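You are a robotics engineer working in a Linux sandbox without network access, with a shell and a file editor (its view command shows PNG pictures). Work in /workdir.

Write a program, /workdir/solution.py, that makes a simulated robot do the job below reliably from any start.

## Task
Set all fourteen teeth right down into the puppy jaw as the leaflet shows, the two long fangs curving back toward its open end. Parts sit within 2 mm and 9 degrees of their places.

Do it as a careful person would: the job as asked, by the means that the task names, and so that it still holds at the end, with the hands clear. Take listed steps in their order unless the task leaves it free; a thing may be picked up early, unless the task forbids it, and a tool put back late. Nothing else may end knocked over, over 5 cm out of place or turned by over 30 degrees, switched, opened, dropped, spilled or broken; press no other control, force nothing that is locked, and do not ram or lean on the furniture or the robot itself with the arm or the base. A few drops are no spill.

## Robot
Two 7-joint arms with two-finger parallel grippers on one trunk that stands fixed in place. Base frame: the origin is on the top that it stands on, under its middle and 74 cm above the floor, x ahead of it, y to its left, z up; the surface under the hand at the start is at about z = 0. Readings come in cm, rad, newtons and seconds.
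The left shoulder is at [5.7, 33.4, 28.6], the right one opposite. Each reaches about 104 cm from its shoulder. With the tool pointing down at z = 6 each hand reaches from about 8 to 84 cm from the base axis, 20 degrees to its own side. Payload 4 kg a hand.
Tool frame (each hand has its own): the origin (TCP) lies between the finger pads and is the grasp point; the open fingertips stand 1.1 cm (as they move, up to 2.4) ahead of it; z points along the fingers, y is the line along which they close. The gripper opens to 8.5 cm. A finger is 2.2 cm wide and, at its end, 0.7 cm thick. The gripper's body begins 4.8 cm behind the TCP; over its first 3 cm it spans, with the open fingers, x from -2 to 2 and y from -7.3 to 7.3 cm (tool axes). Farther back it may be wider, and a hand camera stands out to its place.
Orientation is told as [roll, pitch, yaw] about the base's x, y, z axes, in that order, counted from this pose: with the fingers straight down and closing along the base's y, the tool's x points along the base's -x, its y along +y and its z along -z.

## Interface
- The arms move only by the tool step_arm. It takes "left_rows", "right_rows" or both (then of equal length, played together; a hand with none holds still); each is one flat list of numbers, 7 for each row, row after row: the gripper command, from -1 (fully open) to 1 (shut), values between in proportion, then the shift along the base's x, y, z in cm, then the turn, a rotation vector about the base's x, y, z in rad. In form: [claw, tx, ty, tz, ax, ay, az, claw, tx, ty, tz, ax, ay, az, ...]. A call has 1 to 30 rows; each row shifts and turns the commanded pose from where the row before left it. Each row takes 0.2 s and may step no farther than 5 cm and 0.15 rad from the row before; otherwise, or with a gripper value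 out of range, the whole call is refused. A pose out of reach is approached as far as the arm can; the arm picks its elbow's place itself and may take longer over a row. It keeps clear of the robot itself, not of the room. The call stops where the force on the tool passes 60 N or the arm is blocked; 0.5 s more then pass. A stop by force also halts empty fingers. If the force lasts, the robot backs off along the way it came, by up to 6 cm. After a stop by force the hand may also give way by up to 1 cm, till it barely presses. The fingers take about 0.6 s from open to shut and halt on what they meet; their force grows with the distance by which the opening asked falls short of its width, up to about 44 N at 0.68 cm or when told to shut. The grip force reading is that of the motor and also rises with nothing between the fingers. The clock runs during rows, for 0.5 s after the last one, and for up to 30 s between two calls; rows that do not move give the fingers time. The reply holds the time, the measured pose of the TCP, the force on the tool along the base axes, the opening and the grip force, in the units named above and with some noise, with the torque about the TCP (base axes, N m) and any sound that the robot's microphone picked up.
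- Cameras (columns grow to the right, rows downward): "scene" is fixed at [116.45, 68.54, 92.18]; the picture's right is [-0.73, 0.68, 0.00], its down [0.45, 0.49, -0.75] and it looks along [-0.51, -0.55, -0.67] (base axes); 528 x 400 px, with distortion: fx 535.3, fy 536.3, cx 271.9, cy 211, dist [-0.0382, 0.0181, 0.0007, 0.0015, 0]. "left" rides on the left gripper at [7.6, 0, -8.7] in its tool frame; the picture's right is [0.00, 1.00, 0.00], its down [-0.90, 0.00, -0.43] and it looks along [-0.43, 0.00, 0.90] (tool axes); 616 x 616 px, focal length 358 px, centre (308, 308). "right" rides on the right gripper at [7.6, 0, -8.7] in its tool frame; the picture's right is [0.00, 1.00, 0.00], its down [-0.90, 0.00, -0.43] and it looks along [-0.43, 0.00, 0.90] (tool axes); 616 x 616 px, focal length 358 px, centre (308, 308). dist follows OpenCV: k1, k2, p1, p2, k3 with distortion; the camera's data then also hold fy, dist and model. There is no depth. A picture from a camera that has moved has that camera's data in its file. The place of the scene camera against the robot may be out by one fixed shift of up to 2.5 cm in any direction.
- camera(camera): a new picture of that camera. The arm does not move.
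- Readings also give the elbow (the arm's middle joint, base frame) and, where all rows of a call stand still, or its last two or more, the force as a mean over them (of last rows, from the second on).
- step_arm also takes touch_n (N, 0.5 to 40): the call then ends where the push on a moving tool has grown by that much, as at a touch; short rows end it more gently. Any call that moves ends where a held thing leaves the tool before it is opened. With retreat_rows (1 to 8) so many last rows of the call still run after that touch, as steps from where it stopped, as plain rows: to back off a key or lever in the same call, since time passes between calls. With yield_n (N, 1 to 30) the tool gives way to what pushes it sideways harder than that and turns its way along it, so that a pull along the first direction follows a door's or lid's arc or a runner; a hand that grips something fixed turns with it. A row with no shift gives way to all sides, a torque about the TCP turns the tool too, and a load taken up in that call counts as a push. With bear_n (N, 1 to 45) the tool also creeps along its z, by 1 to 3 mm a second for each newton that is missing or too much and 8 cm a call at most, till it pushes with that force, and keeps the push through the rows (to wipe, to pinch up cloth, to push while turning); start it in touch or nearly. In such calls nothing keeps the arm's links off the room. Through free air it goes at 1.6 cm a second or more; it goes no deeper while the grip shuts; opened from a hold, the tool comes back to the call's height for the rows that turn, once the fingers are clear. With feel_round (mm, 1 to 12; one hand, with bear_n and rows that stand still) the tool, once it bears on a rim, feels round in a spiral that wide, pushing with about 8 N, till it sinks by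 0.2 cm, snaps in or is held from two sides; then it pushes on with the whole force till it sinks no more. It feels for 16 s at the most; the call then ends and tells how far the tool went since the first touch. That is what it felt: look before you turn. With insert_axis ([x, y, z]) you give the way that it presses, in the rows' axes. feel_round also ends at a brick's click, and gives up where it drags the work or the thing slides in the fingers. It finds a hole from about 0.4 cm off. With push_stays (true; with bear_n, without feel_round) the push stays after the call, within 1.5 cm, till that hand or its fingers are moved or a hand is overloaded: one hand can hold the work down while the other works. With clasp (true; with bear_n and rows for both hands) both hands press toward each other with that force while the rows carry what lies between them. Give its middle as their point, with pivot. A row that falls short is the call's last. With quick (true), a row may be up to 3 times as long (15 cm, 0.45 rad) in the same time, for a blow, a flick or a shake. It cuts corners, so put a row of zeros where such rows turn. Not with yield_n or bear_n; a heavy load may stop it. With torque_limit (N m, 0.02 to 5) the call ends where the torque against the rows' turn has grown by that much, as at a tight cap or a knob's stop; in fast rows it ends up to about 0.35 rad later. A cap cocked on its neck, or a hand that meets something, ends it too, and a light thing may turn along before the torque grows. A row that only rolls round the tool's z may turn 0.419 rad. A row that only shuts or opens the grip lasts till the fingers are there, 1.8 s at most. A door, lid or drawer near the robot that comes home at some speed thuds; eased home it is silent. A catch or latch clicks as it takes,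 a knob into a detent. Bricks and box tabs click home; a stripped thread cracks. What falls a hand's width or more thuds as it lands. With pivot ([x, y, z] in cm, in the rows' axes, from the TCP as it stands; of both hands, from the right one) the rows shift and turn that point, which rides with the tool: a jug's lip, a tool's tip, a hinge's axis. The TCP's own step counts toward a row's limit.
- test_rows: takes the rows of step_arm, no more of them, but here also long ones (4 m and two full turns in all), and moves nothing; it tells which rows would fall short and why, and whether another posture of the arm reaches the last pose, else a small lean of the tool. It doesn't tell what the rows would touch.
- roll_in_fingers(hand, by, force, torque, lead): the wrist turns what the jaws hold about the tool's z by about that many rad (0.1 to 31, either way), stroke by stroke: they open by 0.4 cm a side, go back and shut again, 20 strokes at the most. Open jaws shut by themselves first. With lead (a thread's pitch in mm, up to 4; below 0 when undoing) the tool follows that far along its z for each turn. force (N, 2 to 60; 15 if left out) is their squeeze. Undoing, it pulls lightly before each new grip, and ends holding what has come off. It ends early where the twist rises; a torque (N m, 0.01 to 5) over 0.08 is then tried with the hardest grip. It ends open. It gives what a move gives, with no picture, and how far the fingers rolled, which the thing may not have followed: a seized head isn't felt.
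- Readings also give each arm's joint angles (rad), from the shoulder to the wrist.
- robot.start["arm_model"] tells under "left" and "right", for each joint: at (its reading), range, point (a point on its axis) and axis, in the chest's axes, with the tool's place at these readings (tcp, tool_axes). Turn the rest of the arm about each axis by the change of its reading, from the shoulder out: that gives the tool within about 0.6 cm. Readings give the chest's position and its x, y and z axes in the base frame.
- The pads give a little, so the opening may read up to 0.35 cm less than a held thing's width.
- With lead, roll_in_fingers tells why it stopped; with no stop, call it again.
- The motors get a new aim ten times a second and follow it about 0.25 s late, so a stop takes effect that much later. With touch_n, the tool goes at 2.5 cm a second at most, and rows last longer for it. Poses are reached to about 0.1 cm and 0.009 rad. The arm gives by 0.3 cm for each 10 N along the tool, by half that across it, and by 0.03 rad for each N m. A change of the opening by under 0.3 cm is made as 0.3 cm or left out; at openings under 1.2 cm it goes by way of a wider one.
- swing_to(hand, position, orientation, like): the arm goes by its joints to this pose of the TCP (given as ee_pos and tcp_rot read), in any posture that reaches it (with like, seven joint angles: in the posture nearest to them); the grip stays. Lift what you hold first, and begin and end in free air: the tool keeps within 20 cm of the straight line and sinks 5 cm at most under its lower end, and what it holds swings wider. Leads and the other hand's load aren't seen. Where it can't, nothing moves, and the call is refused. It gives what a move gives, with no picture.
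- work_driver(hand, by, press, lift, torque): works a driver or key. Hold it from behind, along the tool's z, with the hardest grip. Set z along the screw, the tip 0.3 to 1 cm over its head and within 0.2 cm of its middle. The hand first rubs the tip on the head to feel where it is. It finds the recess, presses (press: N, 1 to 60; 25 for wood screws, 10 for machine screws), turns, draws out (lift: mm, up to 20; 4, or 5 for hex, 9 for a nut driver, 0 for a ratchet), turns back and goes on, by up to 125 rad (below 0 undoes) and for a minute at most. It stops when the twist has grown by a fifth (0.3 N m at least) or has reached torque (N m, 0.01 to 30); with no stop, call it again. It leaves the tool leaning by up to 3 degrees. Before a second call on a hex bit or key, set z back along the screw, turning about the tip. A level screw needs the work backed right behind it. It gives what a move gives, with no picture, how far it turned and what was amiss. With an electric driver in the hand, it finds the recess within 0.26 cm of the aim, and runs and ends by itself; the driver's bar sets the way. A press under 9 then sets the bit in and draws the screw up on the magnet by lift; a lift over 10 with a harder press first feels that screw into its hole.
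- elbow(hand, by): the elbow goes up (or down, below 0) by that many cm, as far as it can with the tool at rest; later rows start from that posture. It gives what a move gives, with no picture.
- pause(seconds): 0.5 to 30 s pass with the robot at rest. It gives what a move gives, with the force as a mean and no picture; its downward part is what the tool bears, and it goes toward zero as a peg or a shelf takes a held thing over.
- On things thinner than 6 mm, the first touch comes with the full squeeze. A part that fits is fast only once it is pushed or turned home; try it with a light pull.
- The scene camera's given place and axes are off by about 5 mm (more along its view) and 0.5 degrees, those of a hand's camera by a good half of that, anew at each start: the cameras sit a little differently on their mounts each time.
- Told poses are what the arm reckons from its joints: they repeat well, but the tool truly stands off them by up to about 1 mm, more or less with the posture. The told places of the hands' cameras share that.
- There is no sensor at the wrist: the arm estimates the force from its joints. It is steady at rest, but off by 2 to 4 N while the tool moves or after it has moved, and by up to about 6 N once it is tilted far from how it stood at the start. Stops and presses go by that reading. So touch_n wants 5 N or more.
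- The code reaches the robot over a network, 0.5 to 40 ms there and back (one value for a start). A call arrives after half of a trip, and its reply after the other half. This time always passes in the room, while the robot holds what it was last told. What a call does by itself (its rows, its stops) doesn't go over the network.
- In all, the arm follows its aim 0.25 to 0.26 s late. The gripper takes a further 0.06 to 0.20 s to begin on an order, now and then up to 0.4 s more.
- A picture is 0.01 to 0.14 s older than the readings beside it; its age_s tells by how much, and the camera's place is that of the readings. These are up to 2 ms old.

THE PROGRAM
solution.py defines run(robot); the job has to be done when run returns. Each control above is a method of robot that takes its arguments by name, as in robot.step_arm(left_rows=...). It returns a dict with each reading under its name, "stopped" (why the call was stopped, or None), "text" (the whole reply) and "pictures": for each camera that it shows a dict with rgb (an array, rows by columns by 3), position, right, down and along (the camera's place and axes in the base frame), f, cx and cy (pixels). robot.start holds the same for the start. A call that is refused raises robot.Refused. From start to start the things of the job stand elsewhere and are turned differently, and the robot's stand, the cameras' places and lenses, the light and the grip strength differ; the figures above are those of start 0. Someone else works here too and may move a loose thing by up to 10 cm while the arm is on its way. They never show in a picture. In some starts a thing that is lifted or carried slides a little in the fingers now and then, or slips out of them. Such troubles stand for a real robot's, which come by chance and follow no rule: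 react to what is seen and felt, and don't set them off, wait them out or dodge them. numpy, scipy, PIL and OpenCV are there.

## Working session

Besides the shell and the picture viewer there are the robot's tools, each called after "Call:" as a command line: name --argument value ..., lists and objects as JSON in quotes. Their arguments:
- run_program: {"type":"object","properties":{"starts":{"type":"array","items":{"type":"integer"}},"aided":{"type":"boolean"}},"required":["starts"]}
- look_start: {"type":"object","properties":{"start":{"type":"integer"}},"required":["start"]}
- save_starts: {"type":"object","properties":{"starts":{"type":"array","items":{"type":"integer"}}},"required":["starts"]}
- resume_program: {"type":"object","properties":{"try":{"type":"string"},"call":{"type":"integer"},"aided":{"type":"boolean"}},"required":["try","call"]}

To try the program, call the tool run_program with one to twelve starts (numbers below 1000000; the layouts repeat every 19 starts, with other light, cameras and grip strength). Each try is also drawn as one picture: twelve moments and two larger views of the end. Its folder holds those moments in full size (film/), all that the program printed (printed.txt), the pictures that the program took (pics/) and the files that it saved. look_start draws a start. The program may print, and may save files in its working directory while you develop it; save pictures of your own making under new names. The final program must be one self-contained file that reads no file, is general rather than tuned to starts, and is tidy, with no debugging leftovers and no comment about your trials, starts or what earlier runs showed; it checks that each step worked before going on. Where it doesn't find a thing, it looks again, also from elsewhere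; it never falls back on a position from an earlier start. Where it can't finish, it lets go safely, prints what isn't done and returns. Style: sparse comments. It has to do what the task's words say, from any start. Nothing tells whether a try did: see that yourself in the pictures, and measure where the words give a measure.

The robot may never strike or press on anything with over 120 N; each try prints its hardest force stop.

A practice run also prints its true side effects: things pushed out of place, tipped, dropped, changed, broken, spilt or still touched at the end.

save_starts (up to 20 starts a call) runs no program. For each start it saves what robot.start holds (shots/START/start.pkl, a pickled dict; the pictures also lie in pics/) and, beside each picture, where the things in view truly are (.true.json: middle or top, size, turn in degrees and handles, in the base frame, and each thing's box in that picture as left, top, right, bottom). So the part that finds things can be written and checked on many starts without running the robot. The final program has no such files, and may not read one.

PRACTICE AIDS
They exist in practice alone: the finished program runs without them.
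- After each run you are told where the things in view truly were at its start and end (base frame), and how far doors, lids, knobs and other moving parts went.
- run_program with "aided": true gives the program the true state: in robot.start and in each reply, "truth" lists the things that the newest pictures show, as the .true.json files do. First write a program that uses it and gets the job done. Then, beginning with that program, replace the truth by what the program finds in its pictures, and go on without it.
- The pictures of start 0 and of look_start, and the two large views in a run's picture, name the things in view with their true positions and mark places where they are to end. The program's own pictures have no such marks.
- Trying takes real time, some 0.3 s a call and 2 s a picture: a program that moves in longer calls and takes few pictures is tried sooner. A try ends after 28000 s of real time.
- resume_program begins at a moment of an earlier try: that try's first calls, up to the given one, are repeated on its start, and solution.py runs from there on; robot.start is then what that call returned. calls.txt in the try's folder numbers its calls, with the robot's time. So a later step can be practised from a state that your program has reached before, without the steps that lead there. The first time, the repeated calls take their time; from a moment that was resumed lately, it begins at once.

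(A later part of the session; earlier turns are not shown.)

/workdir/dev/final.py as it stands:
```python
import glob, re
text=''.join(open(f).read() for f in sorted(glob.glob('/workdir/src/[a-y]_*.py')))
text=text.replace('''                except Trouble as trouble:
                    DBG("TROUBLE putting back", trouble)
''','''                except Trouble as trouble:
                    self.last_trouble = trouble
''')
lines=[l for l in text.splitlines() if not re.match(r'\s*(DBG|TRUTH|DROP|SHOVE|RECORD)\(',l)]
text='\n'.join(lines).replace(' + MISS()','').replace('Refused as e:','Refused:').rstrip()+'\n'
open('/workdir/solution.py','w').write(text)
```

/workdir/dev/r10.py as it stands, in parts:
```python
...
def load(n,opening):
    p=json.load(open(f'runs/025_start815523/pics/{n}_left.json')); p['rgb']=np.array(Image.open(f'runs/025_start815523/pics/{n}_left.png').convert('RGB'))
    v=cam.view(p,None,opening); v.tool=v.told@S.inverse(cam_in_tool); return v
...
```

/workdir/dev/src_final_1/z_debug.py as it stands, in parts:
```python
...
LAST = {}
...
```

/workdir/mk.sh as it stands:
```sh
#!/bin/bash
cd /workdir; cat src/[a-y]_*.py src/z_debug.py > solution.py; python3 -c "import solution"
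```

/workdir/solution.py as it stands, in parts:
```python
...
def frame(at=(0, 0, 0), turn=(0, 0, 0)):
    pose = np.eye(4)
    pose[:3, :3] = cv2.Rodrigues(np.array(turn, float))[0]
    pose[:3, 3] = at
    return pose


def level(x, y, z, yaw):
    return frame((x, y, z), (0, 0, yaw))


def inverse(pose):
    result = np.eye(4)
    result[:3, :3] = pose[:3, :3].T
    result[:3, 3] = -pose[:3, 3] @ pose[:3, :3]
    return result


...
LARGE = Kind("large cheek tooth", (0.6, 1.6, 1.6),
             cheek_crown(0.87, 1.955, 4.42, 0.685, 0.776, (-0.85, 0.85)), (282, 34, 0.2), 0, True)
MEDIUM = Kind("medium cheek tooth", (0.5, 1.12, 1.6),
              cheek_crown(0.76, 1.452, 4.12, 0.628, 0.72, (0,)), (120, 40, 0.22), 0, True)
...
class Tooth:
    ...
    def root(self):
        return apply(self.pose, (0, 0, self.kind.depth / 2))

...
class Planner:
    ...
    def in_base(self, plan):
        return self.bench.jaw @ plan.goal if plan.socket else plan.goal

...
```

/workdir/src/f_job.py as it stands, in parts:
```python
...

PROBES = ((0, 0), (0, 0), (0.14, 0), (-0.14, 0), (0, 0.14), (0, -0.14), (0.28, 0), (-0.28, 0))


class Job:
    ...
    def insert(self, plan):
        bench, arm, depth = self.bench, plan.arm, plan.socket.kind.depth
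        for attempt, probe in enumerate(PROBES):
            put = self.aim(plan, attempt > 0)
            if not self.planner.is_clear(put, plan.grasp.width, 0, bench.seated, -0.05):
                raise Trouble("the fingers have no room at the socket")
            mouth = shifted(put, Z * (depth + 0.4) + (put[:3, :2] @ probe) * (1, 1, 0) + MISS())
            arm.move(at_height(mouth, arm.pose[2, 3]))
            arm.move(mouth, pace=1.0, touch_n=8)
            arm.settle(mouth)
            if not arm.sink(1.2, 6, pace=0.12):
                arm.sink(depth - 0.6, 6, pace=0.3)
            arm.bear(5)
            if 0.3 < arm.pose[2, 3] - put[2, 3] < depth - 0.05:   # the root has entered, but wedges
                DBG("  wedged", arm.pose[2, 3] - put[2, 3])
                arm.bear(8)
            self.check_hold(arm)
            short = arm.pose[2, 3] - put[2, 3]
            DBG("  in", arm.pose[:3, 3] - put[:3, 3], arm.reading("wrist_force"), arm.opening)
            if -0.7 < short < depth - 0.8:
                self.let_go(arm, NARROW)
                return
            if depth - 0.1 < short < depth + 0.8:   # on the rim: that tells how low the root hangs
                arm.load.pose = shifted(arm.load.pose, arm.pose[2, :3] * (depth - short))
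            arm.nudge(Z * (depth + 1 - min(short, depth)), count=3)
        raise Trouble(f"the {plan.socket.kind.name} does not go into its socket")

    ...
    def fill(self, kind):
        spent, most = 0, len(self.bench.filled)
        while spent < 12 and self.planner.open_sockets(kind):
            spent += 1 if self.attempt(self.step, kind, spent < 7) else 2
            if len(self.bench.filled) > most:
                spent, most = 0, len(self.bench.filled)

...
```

Call:
run_program --starts '[815523,3,7,12]' --aided true

```text
start 815523: the program ran to its end; ended at 243 s after 150 calls; force stops 0; side effects: none; picture: runs/031_start815523/film.png
truly, at the start (base frame, cm): puppy jaw middle [60.7, 27.1, 2.2], turned 46.0 degrees; incisor tooth middle [37.8, 5.1, 2.6], turned 35.0 degrees; incisor tooth middle [43.2, 18.1, 2.6], turned 35.0 degrees; incisor tooth middle [47.0, 2.4, 2.6], turned 35.0 degrees; canine tooth middle [38.2, 14.8, 4.1], turned 35.0 degrees; small cheek tooth middle [42.1, -1.1, 2.6], turned 35.0 degrees; medium cheek tooth middle [47.5, 12.0, 2.8], turned 35.0 degrees; large cheek tooth middle [42.7, 8.5, 2.9], turned 35.0 degrees; incisor tooth middle [77.7, 32.8, 2.6], turned 42.0 degrees; incisor tooth middle [77.1, 42.4, 2.6], turned 42.0 degrees; incisor tooth middle [76.6, 52.0, 2.6], turned 42.0 degrees; canine tooth middle [86.5, 41.0, 4.1], turned 42.0 degrees; small cheek tooth middle [67.7, 44.0, 2.6], turned 42.0 degrees; medium cheek tooth middle [82.2, 36.8, 2.8], turned 42.0 degrees; large cheek tooth middle [81.6, 46.4, 2.9], turned 42.0 degrees; puppy jaw parts tray middle [42.7, 8.5, 0.8], turned 35.0 degrees
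truly, at the end (base frame, cm): puppy jaw middle [60.7, 27.1, 2.2], turned 46.0 degrees; incisor tooth middle [37.8, 5.1, 2.6], turned 35.0 degrees; incisor tooth middle [43.2, 18.1, 2.6], turned 35.0 degrees; incisor tooth middle [47.0, 2.4, 2.6], turned 35.0 degrees; canine tooth middle [38.2, 14.8, 4.1], turned 35.0 degrees; small cheek tooth middle [42.1, -1.1, 2.6], turned 35.0 degrees; medium cheek tooth middle [55.0, 24.1, 4.9], turned 46.0 degrees; large cheek tooth middle [51.0, 27.0, 5.0], turned 46.0 degrees; incisor tooth middle [77.7, 32.8, 2.6], turned 42.0 degrees; incisor tooth middle [77.1, 42.4, 2.6], turned 42.0 degrees; incisor tooth middle [76.6, 52.0, 2.6], turned 42.0 degrees; canine tooth middle [86.5, 41.0, 4.1], turned 42.0 degrees; small cheek tooth middle [67.7, 43.9, 2.6], turned 42.0 degrees; medium cheek tooth middle [63.5, 32.9, 4.9], turned 48.0 degrees; large cheek tooth middle [60.5, 36.8, 5.0], turned 46.0 degrees; puppy jaw leaflet middle [38.6, 49.5, 13.3], turned 40.0 degrees
Not done: the small cheek tooth at (-5.5, -2.1) cm of the jaw.
Not done: the small cheek tooth at (5.5, -2.1) cm of the jaw.
Not done: the incisor at (-3.9, -9.2) cm of the jaw.
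Not done: the incisor at (3.9, -9.2) cm of the jaw.
Not done: the incisor at (-2.34, -9.75) cm of the jaw.
Not done: the incisor at (2.34, -9.75) cm of the jaw.
Not done: the incisor at (-0.78, -10.0) cm of the jaw.
Not done: the incisor at (0.78, -10.0) cm of the jaw.
Not done: the fang at (-5.6, -6.7) cm of the jaw.
Not done: the fang at (5.6, -6.7) cm of the jaw.

start 3: the program ran to its end; ended at 267 s after 175 calls; force stops 0; side effects: none; picture: runs/031_start3/film.png
truly, at the start (base frame, cm): puppy jaw middle [51.5, -5.1, 2.2], turned 77.0 degrees; incisor tooth middle [44.3, -36.5, 2.6], turned 84.0 degrees; incisor tooth middle [38.1, -23.7, 2.6], turned 84.0 degrees; incisor tooth middle [52.4, -31.3, 2.6], turned 84.0 degrees; canine tooth middle [37.3, -29.7, 4.1], turned 84.0 degrees; small cheek tooth middle [51.7, -37.3, 2.6], turned 84.0 degrees; medium cheek tooth middle [45.6, -24.5, 2.8], turned 84.0 degrees; large cheek tooth middle [44.9, -30.5, 2.9], turned 84.0 degrees; incisor tooth middle [54.9, 14.0, 2.6], turned 86.0 degrees; incisor tooth middle [47.9, 20.6, 2.6], turned 86.0 degrees; incisor tooth middle [40.9, 27.1, 2.6], turned 86.0 degrees; canine tooth middle [55.7, 26.0, 4.1], turned 86.0 degrees; small cheek tooth middle [40.0, 15.2, 2.6], turned 86.0 degrees; medium cheek tooth middle [55.4, 20.0, 2.8], turned 86.0 degrees; large cheek tooth middle [48.4, 26.6, 2.9], turned 86.0 degrees; puppy jaw parts tray middle [44.9, -30.5, 0.8], turned 84.0 degrees
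truly, at the end (base frame, cm): puppy jaw middle [51.5, -5.1, 2.2], turned 77.0 degrees; incisor tooth middle [44.3, -36.5, 2.6], turned 84.0 degrees; incisor tooth middle [38.1, -23.7, 2.6], turned 84.0 degrees; incisor tooth middle [52.4, -31.3, 2.6], turned 84.0 degrees; canine tooth middle [37.3, -29.7, 4.1], turned 84.0 degrees; small cheek tooth middle [51.7, -37.3, 2.6], turned 84.0 degrees; medium cheek tooth middle [48.2, -10.6, 4.9], turned 77.0 degrees; large cheek tooth middle [43.3, -10.2, 5.0], turned 77.0 degrees; incisor tooth middle [54.9, 14.0, 2.6], turned 86.0 degrees; incisor tooth middle [47.9, 20.6, 2.6], turned 86.0 degrees; incisor tooth middle [40.9, 27.1, 2.6], turned 86.0 degrees; canine tooth middle [55.7, 26.0, 4.1], turned 86.0 degrees; small cheek tooth middle [40.0, 15.2, 2.6], turned 86.0 degrees; medium cheek tooth middle [51.0, 1.2, 4.9], turned 77.0 degrees; large cheek tooth middle [46.3, 3.0, 5.0], turned 77.0 degrees; teal t-shirt middle [46.6, -64.6, 4.6], its own corners (two of the hem, then the upper outer ends) [[50.9, -54.8, 0.2], [49.0, -58.0, 0.1], [42.6, -55.0, 3.0], [44.1, -55.0, 0.4]], the middle of its top edge [44.5, -70.5, 7.9], 13% lying open
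Not done: the small cheek tooth at (-5.5, -2.1) cm of the jaw.
Not done: the small cheek tooth at (5.5, -2.1) cm of the jaw.
Not done: the incisor at (-3.9, -9.2) cm of the jaw.
Not done: the incisor at (3.9, -9.2) cm of the jaw.
Not done: the incisor at (-2.34, -9.75) cm of the jaw.
Not done: the incisor at (2.34, -9.75) cm of the jaw.
Not done: the incisor at (-0.78, -10.0) cm of the jaw.
Not done: the incisor at (0.78, -10.0) cm of the jaw.
Not done: the fang at (-5.6, -6.7) cm of the jaw.
Not done: the fang at (5.6, -6.7) cm of the jaw.

start 7: the program ran to its end; ended at 262 s after 176 calls; force stops 0; side effects: none; picture: runs/031_start7/film.png
truly, at the start (base frame, cm): puppy jaw middle [50.9, 7.5, 2.2], turned 99.0 degrees; incisor tooth middle [50.3, -25.7, 2.6], turned 92.0 degrees; incisor tooth middle [42.3, -14.1, 2.6], turned 92.0 degrees; incisor tooth middle [57.6, -19.4, 2.6], turned 92.0 degrees; canine tooth middle [42.4, -20.1, 4.1], turned 92.0 degrees; small cheek tooth middle [57.8, -25.4, 2.6], turned 92.0 degrees; medium cheek tooth middle [49.8, -13.7, 2.8], turned 92.0 degrees; large cheek tooth middle [50.1, -19.7, 2.9], turned 92.0 degrees; incisor tooth middle [53.2, 29.3, 2.6], turned 95.0 degrees; incisor tooth middle [45.2, 34.6, 2.6], turned 95.0 degrees; incisor tooth middle [37.2, 39.9, 2.6], turned 95.0 degrees; canine tooth middle [52.0, 41.2, 4.1], turned 95.0 degrees; small cheek tooth middle [38.3, 28.0, 2.6], turned 95.0 degrees; medium cheek tooth middle [52.7, 35.3, 2.8], turned 95.0 degrees; large cheek tooth middle [44.7, 40.6, 2.9], turned 95.0 degrees; puppy jaw parts tray middle [50.1, -19.7, 0.8], turned 92.0 degrees
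truly, at the end (base frame, cm): puppy jaw middle [50.8, 7.5, 2.2], turned 99.0 degrees; incisor tooth middle [50.3, -25.7, 2.6], turned 92.0 degrees; incisor tooth middle [42.3, -14.1, 2.6], turned 92.0 degrees; incisor tooth middle [57.6, -19.4, 2.6], turned 92.0 degrees; canine tooth middle [42.4, -20.1, 4.1], turned 92.0 degrees; small cheek tooth middle [57.8, -25.4, 2.6], turned 92.0 degrees; medium cheek tooth middle [49.8, 1.2, 4.9], turned 99.0 degrees; large cheek tooth middle [45.1, -0.3, 5.0], turned 99.0 degrees; incisor tooth middle [53.2, 29.3, 2.6], turned 95.0 degrees; incisor tooth middle [45.2, 34.6, 2.6], turned 95.0 degrees; incisor tooth middle [37.2, 39.9, 2.6], turned 95.0 degrees; canine tooth middle [52.0, 41.2, 4.1], turned 95.0 degrees; small cheek tooth middle [38.3, 28.0, 2.6], turned 95.0 degrees; medium cheek tooth middle [48.0, 13.2, 4.9], turned 99.0 degrees; large cheek tooth middle [43.0, 13.2, 5.0], turned 99.0 degrees; teal t-shirt middle [46.6, -54.6, 4.6], its own corners (two of the hem, then the upper outer ends) [[50.9, -44.8, 0.2], [49.0, -48.0, 0.1], [42.6, -45.0, 3.0], [44.1, -45.0, 0.4]], the middle of its top edge [44.5, -60.5, 7.9], 13% lying open
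Not done: the small cheek tooth at (-5.5, -2.1) cm of the jaw.
Not done: the small cheek tooth at (5.5, -2.1) cm of the jaw.
Not done: the incisor at (-3.9, -9.2) cm of the jaw.
Not done: the incisor at (3.9, -9.2) cm of the jaw.
Not done: the incisor at (-2.34, -9.75) cm of the jaw.
Not done: the incisor at (2.34, -9.75) cm of the jaw.
Not done: the incisor at (-0.78, -10.0) cm of the jaw.
Not done: the incisor at (0.78, -10.0) cm of the jaw.
Not done: the fang at (-5.6, -6.7) cm of the jaw.
Not done: the fang at (5.6, -6.7) cm of the jaw.

start 12: the program ran to its end; ended at 233 s after 163 calls; force stops 0; side effects: none; picture: runs/031_start12/film.png
truly, at the start (base frame, cm): puppy jaw middle [50.6, 7.6, 2.2], turned 90.0 degrees; incisor tooth middle [45.9, -23.8, 2.6], turned 91.0 degrees; incisor tooth middle [38.2, -11.9, 2.6], turned 91.0 degrees; incisor tooth middle [53.3, -17.6, 2.6], turned 91.0 degrees; canine tooth middle [38.2, -17.9, 4.1], turned 91.0 degrees; small cheek tooth middle [53.4, -23.6, 2.6], turned 91.0 degrees; medium cheek tooth middle [45.7, -11.8, 2.8], turned 91.0 degrees; large cheek tooth middle [45.8, -17.8, 2.9], turned 91.0 degrees; incisor tooth middle [55.6, 27.4, 2.6], turned 86.0 degrees; incisor tooth middle [48.6, 33.9, 2.6], turned 86.0 degrees; incisor tooth middle [41.5, 40.5, 2.6], turned 86.0 degrees; canine tooth middle [56.3, 39.4, 4.1], turned 86.0 degrees; small cheek tooth middle [40.7, 28.5, 2.6], turned 86.0 degrees; medium cheek tooth middle [56.0, 33.4, 2.8], turned 86.0 degrees; large cheek tooth middle [49.0, 39.9, 2.9], turned 86.0 degrees; puppy jaw parts tray middle [45.8, -17.8, 0.8], turned 91.0 degrees
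truly, at the end (base frame, cm): puppy jaw middle [50.6, 7.6, 2.2], turned 90.0 degrees; incisor tooth middle [45.9, -23.8, 2.6], turned 91.0 degrees; incisor tooth middle [38.2, -11.9, 2.6], turned 91.0 degrees; incisor tooth middle [53.3, -17.7, 2.6], turned 91.0 degrees; canine tooth middle [38.2, -17.9, 4.1], turned 91.0 degrees; small cheek tooth middle [53.4, -23.7, 2.6], turned 91.0 degrees; medium cheek tooth middle [48.6, 1.5, 4.9], turned 90.0 degrees; large cheek tooth middle [43.6, 0.8, 5.0], turned 90.0 degrees; incisor tooth middle [55.6, 27.4, 2.6], turned 86.0 degrees; incisor tooth middle [48.6, 33.9, 2.6], turned 86.0 degrees; incisor tooth middle [41.5, 40.5, 2.6], turned 86.0 degrees; canine tooth middle [56.3, 39.4, 4.1], turned 86.0 degrees; small cheek tooth middle [40.7, 28.5, 2.6], turned 86.0 degrees; medium cheek tooth middle [48.6, 13.7, 4.9], turned 92.0 degrees; large cheek tooth middle [43.7, 14.4, 5.0], turned 90.0 degrees; teal t-shirt middle [46.6, -54.6, 4.6], its own corners (two of the hem, then the upper outer ends) [[50.9, -44.8, 0.2], [49.0, -48.0, 0.1], [42.6, -45.0, 3.0], [44.1, -45.0, 0.4]], the middle of its top edge [44.5, -60.5, 7.9], 13% lying open
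Not done: the small cheek tooth at (-5.5, -2.1) cm of the jaw.
Not done: the small cheek tooth at (5.5, -2.1) cm of the jaw.
Not done: the incisor at (-3.9, -9.2) cm of the jaw.
Not done: the incisor at (3.9, -9.2) cm of the jaw.
Not done: the incisor at (-2.34, -9.75) cm of the jaw.
Not done: the incisor at (2.34, -9.75) cm of the jaw.
Not done: the incisor at (-0.78, -10.0) cm of the jaw.
Not done: the incisor at (0.78, -10.0) cm of the jaw.
Not done: the fang at (-5.6, -6.7) cm of the jaw.
Not done: the fang at (5.6, -6.7) cm of the jaw.
```

```bash
cd /workdir && cp dev/final_1.py solution.py; for d in runs/031_*; do echo == $d; grep -E "held|wedged|  in |seated|TROUBLE|Error" $d/log.txt | cut -c1-130; done
```

```text
== runs/031_start12
[view 16]  held 1.68 [ 0.   -0.03  0.04] [ 0.06 -0.07  0.32] 0.93
  wedged 1.38
  in [-0.01  0.03  1.37] [-1.1  1.8  7.1] 1.68
[view 17]  held 1.68 [-0.07 -0.01 -0.  ] [ 0.25  0.   -0.04] 0.91
  in [-0.01  0.   -0.05] [-1.5  0.6  5.2] 1.68
  seated -0.00 0.91 1.00
[view 20]  held 1.68 [-0.02  0.07  0.04] [-0.56 -0.12 -0.05] 0.79
  wedged 1.41
  in [ 0.01 -0.02  1.41] [1.  2.2 6.9] 1.68
[view 21]  held 1.68 [-0.   -0.02  0.03] [ 0.58 -0.09 -0.16] 0.89
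  in [-0.02 -0.   -0.04] [0.7 2.1 3.9] 1.68
  seated 0.09 0.91 1.00
[view 24]  held 1.47 [-0.02  0.02  0.03] [-0.3  -0.12  0.27] 0.86
  wedged 1.30
  in [ 0.02 -0.01  1.29] [-1.6  1.7  9. ] 1.47
[view 25]  held 1.47 [-0.04 -0.04  0.01] [ 0.24 -0.31  0.16] 0.88
  in [-0.03  0.01 -0.06] [0.3 1.2 5.8] 1.47
  seated 0.02 0.84 1.00
[view 28]  held 1.47 [-0.09 -0.06  0.01] [ 1.49  0.09 -0.2 ] 0.92
  in [0.04 0.05 0.03] [0.2 2.3 5.7] 1.47
  seated -0.03 0.93 1.00
== runs/031_start3
[view 16]  held 1.68 [0.09 0.02 0.07] [-0.45 -0.39  0.9 ] 0.66
  in [ 0.08 -0.01  1.61] [2.7 0.6 5.1] 1.68
[view 17]  held 1.68 [-0.08  0.02  0.15] [ 0.87 -0.43 -0.48] 0.78
  in [ 0.02 -0.01  0.08] [0.7 1.9 5.3] 1.68
  seated 0.07 0.90 1.00
[view 20]  held 1.68 [-0.07 -0.    0.05] [-0.2  -0.07 -0.54] 0.90
  wedged 1.39
  in [0.01 0.   1.39] [-0.7  0.1  7.6] 1.68
[view 21]  held 1.68 [-0.01  0.05  0.05] [ 0.07 -0.07 -0.23] 0.86
  in [ 0.02 -0.02 -0.08] [ 0.2 -0.8  5. ] 1.68
  seated 0.00 0.93 1.00
[view 24]  held 1.48 [-0.03  0.    0.07] [-0.36 -0.08 -0.11] 0.84
  wedged 1.35
  in [-0.03 -0.02  0.96] [ 1.7  0.2 -0.4] 1.48
[view 25]  held 1.48 [-0.02  0.02  0.04] [-0.08  0.   -0.27] 0.93
  in [ 0.    0.01 -0.07] [ 0.2 -0.8  5.5] 1.48
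  seated -0.02 0.88 1.00
[view 28]  held 1.48 [ 0.03 -0.02  0.11] [-0.23 -0.34  0.14] 0.88
  wedged 1.38
  in [0.02 0.01 0.84] [1.1 0.8 5.4] 1.48
[view 29]  held 1.48 [-0.01 -0.02  0.06] [ 0.25 -0.23 -0.11] 0.89
  in [ 0.02 -0.04 -0.  ] [-0.1  2.1  4. ] 1.48
  seated -0.02 0.87 1.00
== runs/031_start7
[view 16]  held 1.68 [ 0.08 -0.03  0.01] [-1.08 -0.1   0.14] 0.89
  wedged 1.41
  in [ 0.03 -0.01  1.41] [-2.1  0.3  7.4] 1.68
[view 17]  held 1.68 [-0.03 -0.   -0.  ] [ 0.12  0.04 -0.22] 0.85
  in [-0.01 -0.01  0.01] [-0.3 -1.3  4.3] 1.68
  seated 0.07 0.97 1.00
[view 20]  held 1.68 [-0.06 -0.04  0.01] [-0.25 -0.05 -0.07] 0.96
  wedged 1.41
  in [0.02 0.   1.4 ] [-1.7 -1.3  8.2] 1.68
[view 21]  held 1.68 [0.05 0.   0.04] [-0.08  0.12 -0.13] 0.96
  in [-0.03 -0.01 -0.01] [-1.   0.3  4.5] 1.68
  seated -0.00 0.88 1.00
[view 24]  held 1.48 [-0.   -0.1   0.03] [-0.05  0.07 -0.04] 0.89
  wedged 1.36
  in [0.02 0.01 1.36] [-0.9 -1.3  7.7] 1.48
[view 25]  held 1.48 [-0.02  0.01  0.02] [-0.09  0.12  0.01] 0.93
  in [ 0.    0.02 -0.08] [ 0.2 -0.2  4. ] 1.48
  seated -0.04 0.88 1.00
[view 28]  held 1.48 [0.01 0.02 0.02] [-0.56 -0.17 -0.13] 0.88
  wedged 1.38
  in [ 0.05 -0.03  1.  ] [-1.5  0.2  6.8] 1.48
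[view 29]  held 1.48 [-0.02 -0.01  0.04] [-0.21 -0.03  0.14] 0.87
  in [ 0.07 -0.03 -0.02] [-3.  -1.   4.1] 1.48
  seated -0.03 0.94 1.00
== runs/031_start815523
[view 12]  held 1.67 [-0.15 -0.03  0.04] [ 0.25 -0.16 -0.01] 0.94
  wedged 1.39
  in [-0.02  0.01  1.39] [-0.7 -0.6  7.3] 1.67
[view 13]  held 1.67 [ 0.03 -0.02  0.02] [-0.03 -0.   -0.11] 0.95
  in [-0.01 -0.02 -0.03] [-0.3  0.1  3.1] 1.67
  seated 0.02 0.95 1.00
[view 16]  held 1.67 [ 0.04  0.03 -0.02] [ 0.57 -0.01 -0.22] 0.95
  wedged 1.45
  in [-0.04  0.06  0.4 ] [0.9 0.2 0.2] 1.67
  seated -0.00 0.88 1.00
[view 19]  held 1.49 [-0.03  0.03  0.02] [-0.36 -0.22 -0.03] 0.96
  wedged 1.35
  in [ 0.03 -0.03  1.13] [-0.5 -0.4  3.1] 1.49
[view 20]  held 1.49 [ 0.01 -0.01 -0.01] [ 0.09 -0.33 -0.12] 0.96
  in [ 0.01 -0.01 -0.01] [0.9 0.9 5.4] 1.49
  seated -0.01 0.90 1.00
[view 23]  held 1.49 [-0.05  0.03 -0.02] [-0.15  0.03  0.07] 0.73
  in [-0.    0.03  0.  ] [-1.5  0.8  5.5] 1.49
  seated 0.14 0.92 1.00
```

```bash
cd /workdir && cp dev/src_final_1/f_job.py src/f_job.py && python3 - <<'E'
p='src/f_job.py'; s=open(p).read()
old="""PROBES = ((0, 0), (0, 0), (0.14, 0), (-0.14, 0), (0, 0.14), (0, -0.14), (0.28, 0), (-0.28, 0))
"""
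new="""# Tries at a socket: the shift along the tool's x and y, and the turn about the root.
PROBES = ((0, 0, 0), (0, 0, 0), (0, 0, 0.03), (0, 0, -0.03), (0.14, 0, 0), (-0.14, 0, 0),
          (0, 0.14, 0), (0, -0.14, 0), (0.28, 0, 0), (-0.28, 0, 0))
"""
assert old in s; s=s.replace(old,new)
old="""        for attempt, probe in enumerate(PROBES):
            put = self.aim(plan, attempt > 0)
"""
new="""        for attempt, (*probe, turn) in enumerate(PROBES):
            put = self.aim(plan, attempt > 0)
            put = put @ arm.load.pose @ frame(turn=Z * turn) @ inverse(arm.load.pose)
"""
assert old in s; s=s.replace(old,new); open(p,'w').write(s)
E
./mk.sh && cat >> solution.py <<'E'
def _work(self):
    self.fill(LARGE); self.fill(MEDIUM)
Job.work = _work
_aim = Job.aim
def aim(self, plan, knocked):
    put = _aim(self, plan, knocked)
    about = frame(self.planner.in_base(plan)[:3, 3])
    if not knocked:
        LAST["k"] = -LAST.get("k", 1)
    return about @ level(0, 0, 0, LAST["k"] * np.radians(2.7)) @ inverse(about) @ put
Job.aim = aim
E
```

```text
(no output)
```

Call:
run_program --starts '[815523,7]' --aided true

```text
start 815523: the program ran to its end; ended at 341 s after 221 calls; force stops 0; side effects: none; picture: runs/032_start815523/film.png
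truly, at the start (base frame, cm): puppy jaw middle [60.7, 27.1, 2.2], turned 46.0 degrees; incisor tooth middle [37.8, 5.1, 2.6], turned 35.0 degrees; incisor tooth middle [43.2, 18.1, 2.6], turned 35.0 degrees; incisor tooth middle [47.0, 2.4, 2.6], turned 35.0 degrees; canine tooth middle [38.2, 14.8, 4.1], turned 35.0 degrees; small cheek tooth middle [42.1, -1.1, 2.6], turned 35.0 degrees; medium cheek tooth middle [47.5, 12.0, 2.8], turned 35.0 degrees; large cheek tooth middle [42.7, 8.5, 2.9], turned 35.0 degrees; incisor tooth middle [77.7, 32.8, 2.6], turned 42.0 degrees; incisor tooth middle [77.1, 42.4, 2.6], turned 42.0 degrees; incisor tooth middle [76.6, 52.0, 2.6], turned 42.0 degrees; canine tooth middle [86.5, 41.0, 4.1], turned 42.0 degrees; small cheek tooth middle [67.7, 44.0, 2.6], turned 42.0 degrees; medium cheek tooth middle [82.2, 36.8, 2.8], turned 42.0 degrees; large cheek tooth middle [81.6, 46.4, 2.9], turned 42.0 degrees; puppy jaw parts tray middle [42.7, 8.5, 0.8], turned 35.0 degrees
truly, at the end (base frame, cm): puppy jaw middle [60.7, 27.1, 2.2], turned 46.0 degrees; incisor tooth middle [37.8, 5.1, 2.6], turned 35.0 degrees; incisor tooth middle [43.2, 18.1, 2.6], turned 35.0 degrees; incisor tooth middle [47.0, 2.4, 2.6], turned 35.0 degrees; canine tooth middle [38.2, 14.8, 4.1], turned 35.0 degrees; small cheek tooth middle [42.1, -1.1, 2.6], turned 35.0 degrees; medium cheek tooth middle [55.0, 24.1, 4.9], turned 44.0 degrees; large cheek tooth middle [51.1, 27.0, 5.0], turned 45.0 degrees; incisor tooth middle [77.7, 32.8, 2.6], turned 42.0 degrees; incisor tooth middle [77.1, 42.4, 2.6], turned 42.0 degrees; incisor tooth middle [76.6, 52.0, 2.6], turned 42.0 degrees; canine tooth middle [86.5, 41.0, 4.1], turned 42.0 degrees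; small cheek tooth middle [67.7, 43.9, 2.6], turned 42.0 degrees; medium cheek tooth middle [63.5, 32.9, 4.9], turned 46.0 degrees; large cheek tooth middle [60.5, 36.8, 5.0], turned 47.0 degrees; puppy jaw leaflet middle [38.6, 49.5, 13.3], turned 40.0 degrees
Not done: the small cheek tooth at (-5.5, -2.1) cm of the jaw.
Not done: the small cheek tooth at (5.5, -2.1) cm of the jaw.
Not done: the incisor at (-3.9, -9.2) cm of the jaw.
Not done: the incisor at (3.9, -9.2) cm of the jaw.
Not done: the incisor at (-2.34, -9.75) cm of the jaw.
Not done: the incisor at (2.34, -9.75) cm of the jaw.
Not done: the incisor at (-0.78, -10.0) cm of the jaw.
Not done: the incisor at (0.78, -10.0) cm of the jaw.
Not done: the fang at (-5.6, -6.7) cm of the jaw.
Not done: the fang at (5.6, -6.7) cm of the jaw.

start 7: the program ran to its end; ended at 534 s after 364 calls; force stops 0; side effects: none; picture: runs/032_start7/film.png
truly, at the start (base frame, cm): puppy jaw middle [50.9, 7.5, 2.2], turned 99.0 degrees; incisor tooth middle [50.3, -25.7, 2.6], turned 92.0 degrees; incisor tooth middle [42.3, -14.1, 2.6], turned 92.0 degrees; incisor tooth middle [57.6, -19.4, 2.6], turned 92.0 degrees; canine tooth middle [42.4, -20.1, 4.1], turned 92.0 degrees; small cheek tooth middle [57.8, -25.4, 2.6], turned 92.0 degrees; medium cheek tooth middle [49.8, -13.7, 2.8], turned 92.0 degrees; large cheek tooth middle [50.1, -19.7, 2.9], turned 92.0 degrees; incisor tooth middle [53.2, 29.3, 2.6], turned 95.0 degrees; incisor tooth middle [45.2, 34.6, 2.6], turned 95.0 degrees; incisor tooth middle [37.2, 39.9, 2.6], turned 95.0 degrees; canine tooth middle [52.0, 41.2, 4.1], turned 95.0 degrees; small cheek tooth middle [38.3, 28.0, 2.6], turned 95.0 degrees; medium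 cheek tooth middle [52.7, 35.3, 2.8], turned 95.0 degrees; large cheek tooth middle [44.7, 40.6, 2.9], turned 95.0 degrees; puppy jaw parts tray middle [50.1, -19.7, 0.8], turned 92.0 degrees
truly, at the end (base frame, cm): puppy jaw middle [50.9, 7.5, 2.2], turned 99.0 degrees; incisor tooth middle [50.3, -25.7, 2.6], turned 92.0 degrees; incisor tooth middle [42.3, -14.1, 2.6], turned 92.0 degrees; incisor tooth middle [57.6, -19.4, 2.6], turned 92.0 degrees; canine tooth middle [42.4, -20.1, 4.1], turned 92.0 degrees; small cheek tooth middle [57.8, -25.4, 2.6], turned 92.0 degrees; medium cheek tooth middle [49.8, 1.2, 4.9], turned 100.0 degrees; large cheek tooth middle [45.1, -0.3, 5.0], turned 98.0 degrees; incisor tooth middle [53.2, 29.3, 2.6], turned 95.0 degrees; incisor tooth middle [45.2, 34.6, 2.6], turned 95.0 degrees; incisor tooth middle [37.2, 39.9, 2.6], turned 95.0 degrees; canine tooth middle [52.0, 41.2, 4.1], turned 95.0 degrees; small cheek tooth middle [38.3, 28.0, 2.6], turned 95.0 degrees; medium cheek tooth middle [47.9, 13.2, 4.9], turned 98.0 degrees; large cheek tooth middle [43.0, 13.2, 5.0], turned 98.0 degrees; teal t-shirt middle [46.6, -54.6, 4.6], its own corners (two of the hem, then the upper outer ends) [[50.9, -44.8, 0.2], [49.0, -48.0, 0.1], [42.6, -45.0, 3.0], [44.1, -45.0, 0.4]], the middle of its top edge [44.5, -60.5, 7.9], 13% lying open
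Not done: the small cheek tooth at (-5.5, -2.1) cm of the jaw.
Not done: the small cheek tooth at (5.5, -2.1) cm of the jaw.
Not done: the incisor at (-3.9, -9.2) cm of the jaw.
Not done: the incisor at (3.9, -9.2) cm of the jaw.
Not done: the incisor at (-2.34, -9.75) cm of the jaw.
Not done: the incisor at (2.34, -9.75) cm of the jaw.
Not done: the incisor at (-0.78, -10.0) cm of the jaw.
Not done: the incisor at (0.78, -10.0) cm of the jaw.
Not done: the fang at (-5.6, -6.7) cm of the jaw.
Not done: the fang at (5.6, -6.7) cm of the jaw.
```

```bash
cd /workdir && for d in runs/032_*; do echo == $d; grep -E "  in |seated|TROUBLE|Error" $d/log.txt | cut -c1-130; done; python3 dev/final.py && diff dev/final_1.py solution.py; awk 'length>120' solution.py; python3 -c "import solution"; md5sum solution.py
```

```text
== runs/032_start7
  in [ 0.07 -0.01  1.44] [-1.5  0.3  6.1] 1.68
  in [0.05 0.02 1.45] [-2.  -1.1  5.8] 1.68
  in [ 0.03 -0.03 -0.01] [-3.5  0.6  7.4] 1.68
  seated 0.01 0.91 1.00
  in [ 0.01 -0.04  1.57] [-0.9  0.2  5.1] 1.72
  in [0.01 0.04 1.48] [-1.6 -0.5  4.9] 1.72
  in [-0.    0.03  1.6 ] [-0.4  0.   4.1] 1.72
  in [0.01 0.   1.  ] [-0.1  0.7  3. ] 1.72
  in [0.2  0.05 1.64] [-0.7  0.1  4.8] 1.72
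  in [-0.06  0.04  1.49] [-0.3  0.1  4. ] 1.72
  in [ 0.02 -0.19  1.63] [-0.9 -0.1  4.1] 1.72
  in [0.04 0.18 1.64] [-1.1 -1.5  5.3] 1.72
  in [0.35 0.08 1.6 ] [-1.3  0.3  5.2] 1.72
  in [-0.24 -0.01  1.58] [-0.4  0.8  3.9] 1.68
TROUBLE the large cheek tooth does not go into its socket
  in [-0.    0.02  1.44] [-0.7 -1.   4.6] 1.68
  in [0.03 0.01 1.39] [-0.7 -0.7  4.1] 1.68
  in [ 0.03  0.01 -0.03] [-1.2 -0.3  6.1] 1.68
  seated -0.01 0.88 1.00
  in [ 0.02 -0.    1.43] [-0.8 -0.3  4.1] 1.48
  in [ 0.02 -0.01  1.4 ] [-2.1 -0.7  5.6] 1.48
  in [0.04 0.   1.42] [-1.8 -1.3  4.5] 1.48
  in [ 0.03  0.01 -0.04] [-1.  -0.9  4.7] 1.48
  seated -0.03 0.92 1.00
  in [-0.01 -0.02  1.4 ] [-1.7  0.4  5.3] 1.48
  in [-0.01 -0.02  1.43] [-1.5  0.   5.5] 1.48
  in [-0.02 -0.01 -0.01] [ 0.1 -1.2  5. ] 1.48
  seated 0.09 0.94 1.00
== runs/032_start815523
  in [ 0.04 -0.03  1.38] [ 0.5 -0.8  4.4] 1.67
  in [-0.04  0.04  1.4 ] [-1.5  1.5  4.8] 1.67
  in [ 0.    0.02 -0.04] [ 0.4 -0.2  3.7] 1.67
  seated -0.03 0.91 1.00
  in [0.03 0.03 1.49] [-1.6 -0.4  4.9] 1.67
  in [-0.    0.04  1.49] [-0.8  1.9  5. ] 1.67
  in [0.02 0.04 1.55] [0.4 0.8 4.4] 1.67
  in [ 0.05 -0.02  0.12] [0.4 0.  4. ] 1.67
  seated -0.01 0.93 1.00
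  in [ 0.01 -0.01  1.32] [-0.5  0.7  5.3] 1.49
  in [0.01 0.   1.37] [0.  1.5 3.9] 1.49
  in [-0.   -0.01 -0.09] [0.4 0.5 5.2] 1.49
  seated -0.01 0.93 1.00
  in [ 0.01 -0.01  1.45] [-1.6  0.5  5.1] 1.49
  in [-0.   -0.04  1.5 ] [-1.5 -1.   5. ] 1.49
  in [0.01 0.   1.55] [-2.   0.2  4.7] 1.49
  in [ 0.08 -0.04  0.21] [-1.  -0.7  5.5] 1.49
  seated 0.10 0.98 1.00
316c316
<         """Which points are in the picture and not behind the camera's own hand."""
---
>         """Which points are in the picture and not behind or right beside the camera's own hand."""
324c324
<             for low, high in hand_boxes(self.opening)[2:] + np.array([[-0.1, 0, -0.1], [0.1, 0, 0.1]]):
---
>             for low, high in hand_boxes(self.opening)[2:] + np.outer((-1, 1), (0.1, 0.12, 0.1)):
1605c1605,1607
< PROBES = ((0, 0), (0, 0), (0.14, 0), (-0.14, 0), (0, 0.14), (0, -0.14), (0.28, 0), (-0.28, 0))
---
> # Tries at a socket: the shift along the tool's x and y, and the turn about the root.
> PROBES = ((0, 0, 0), (0, 0, 0), (0, 0, 0.03), (0, 0, -0.03), (0.14, 0, 0), (-0.14, 0, 0),
>           (0, 0.14, 0), (0, -0.14, 0), (0.28, 0, 0), (-0.28, 0, 0))
1686c1688
<         for attempt, probe in enumerate(PROBES):
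---
>         for attempt, (*probe, turn) in enumerate(PROBES):
1687a1690
>             put = put @ arm.load.pose @ frame(turn=Z * turn) @ inverse(arm.load.pose)
1a7051ec95767ee41ebb3fa77cb71ab8  solution.py
```

```bash
cd /workdir && cp solution.py dev/final_2.py && grep -nE "DBG|TRUTH|RECORD|MISS\(|open\(|pickle|truth" solution.py; ls runs | sed 's/.*start//' | sort -nu | tr '\n' ' '
```

```text
0 1 2 3 4 5 6 7 8 9 10 11 12 13 14 15 16 17 18 20 21 22 24 25 29 30 37 43 44 1000 1001 1002 1003 1004 1005 1006 1007 1008 1009 1010 1011 1012 1013 1014 1015 1016 1017 1018 48211 73955 120457 264803 391177 455062 538899 617340 702618 815523 904471 987654 
```

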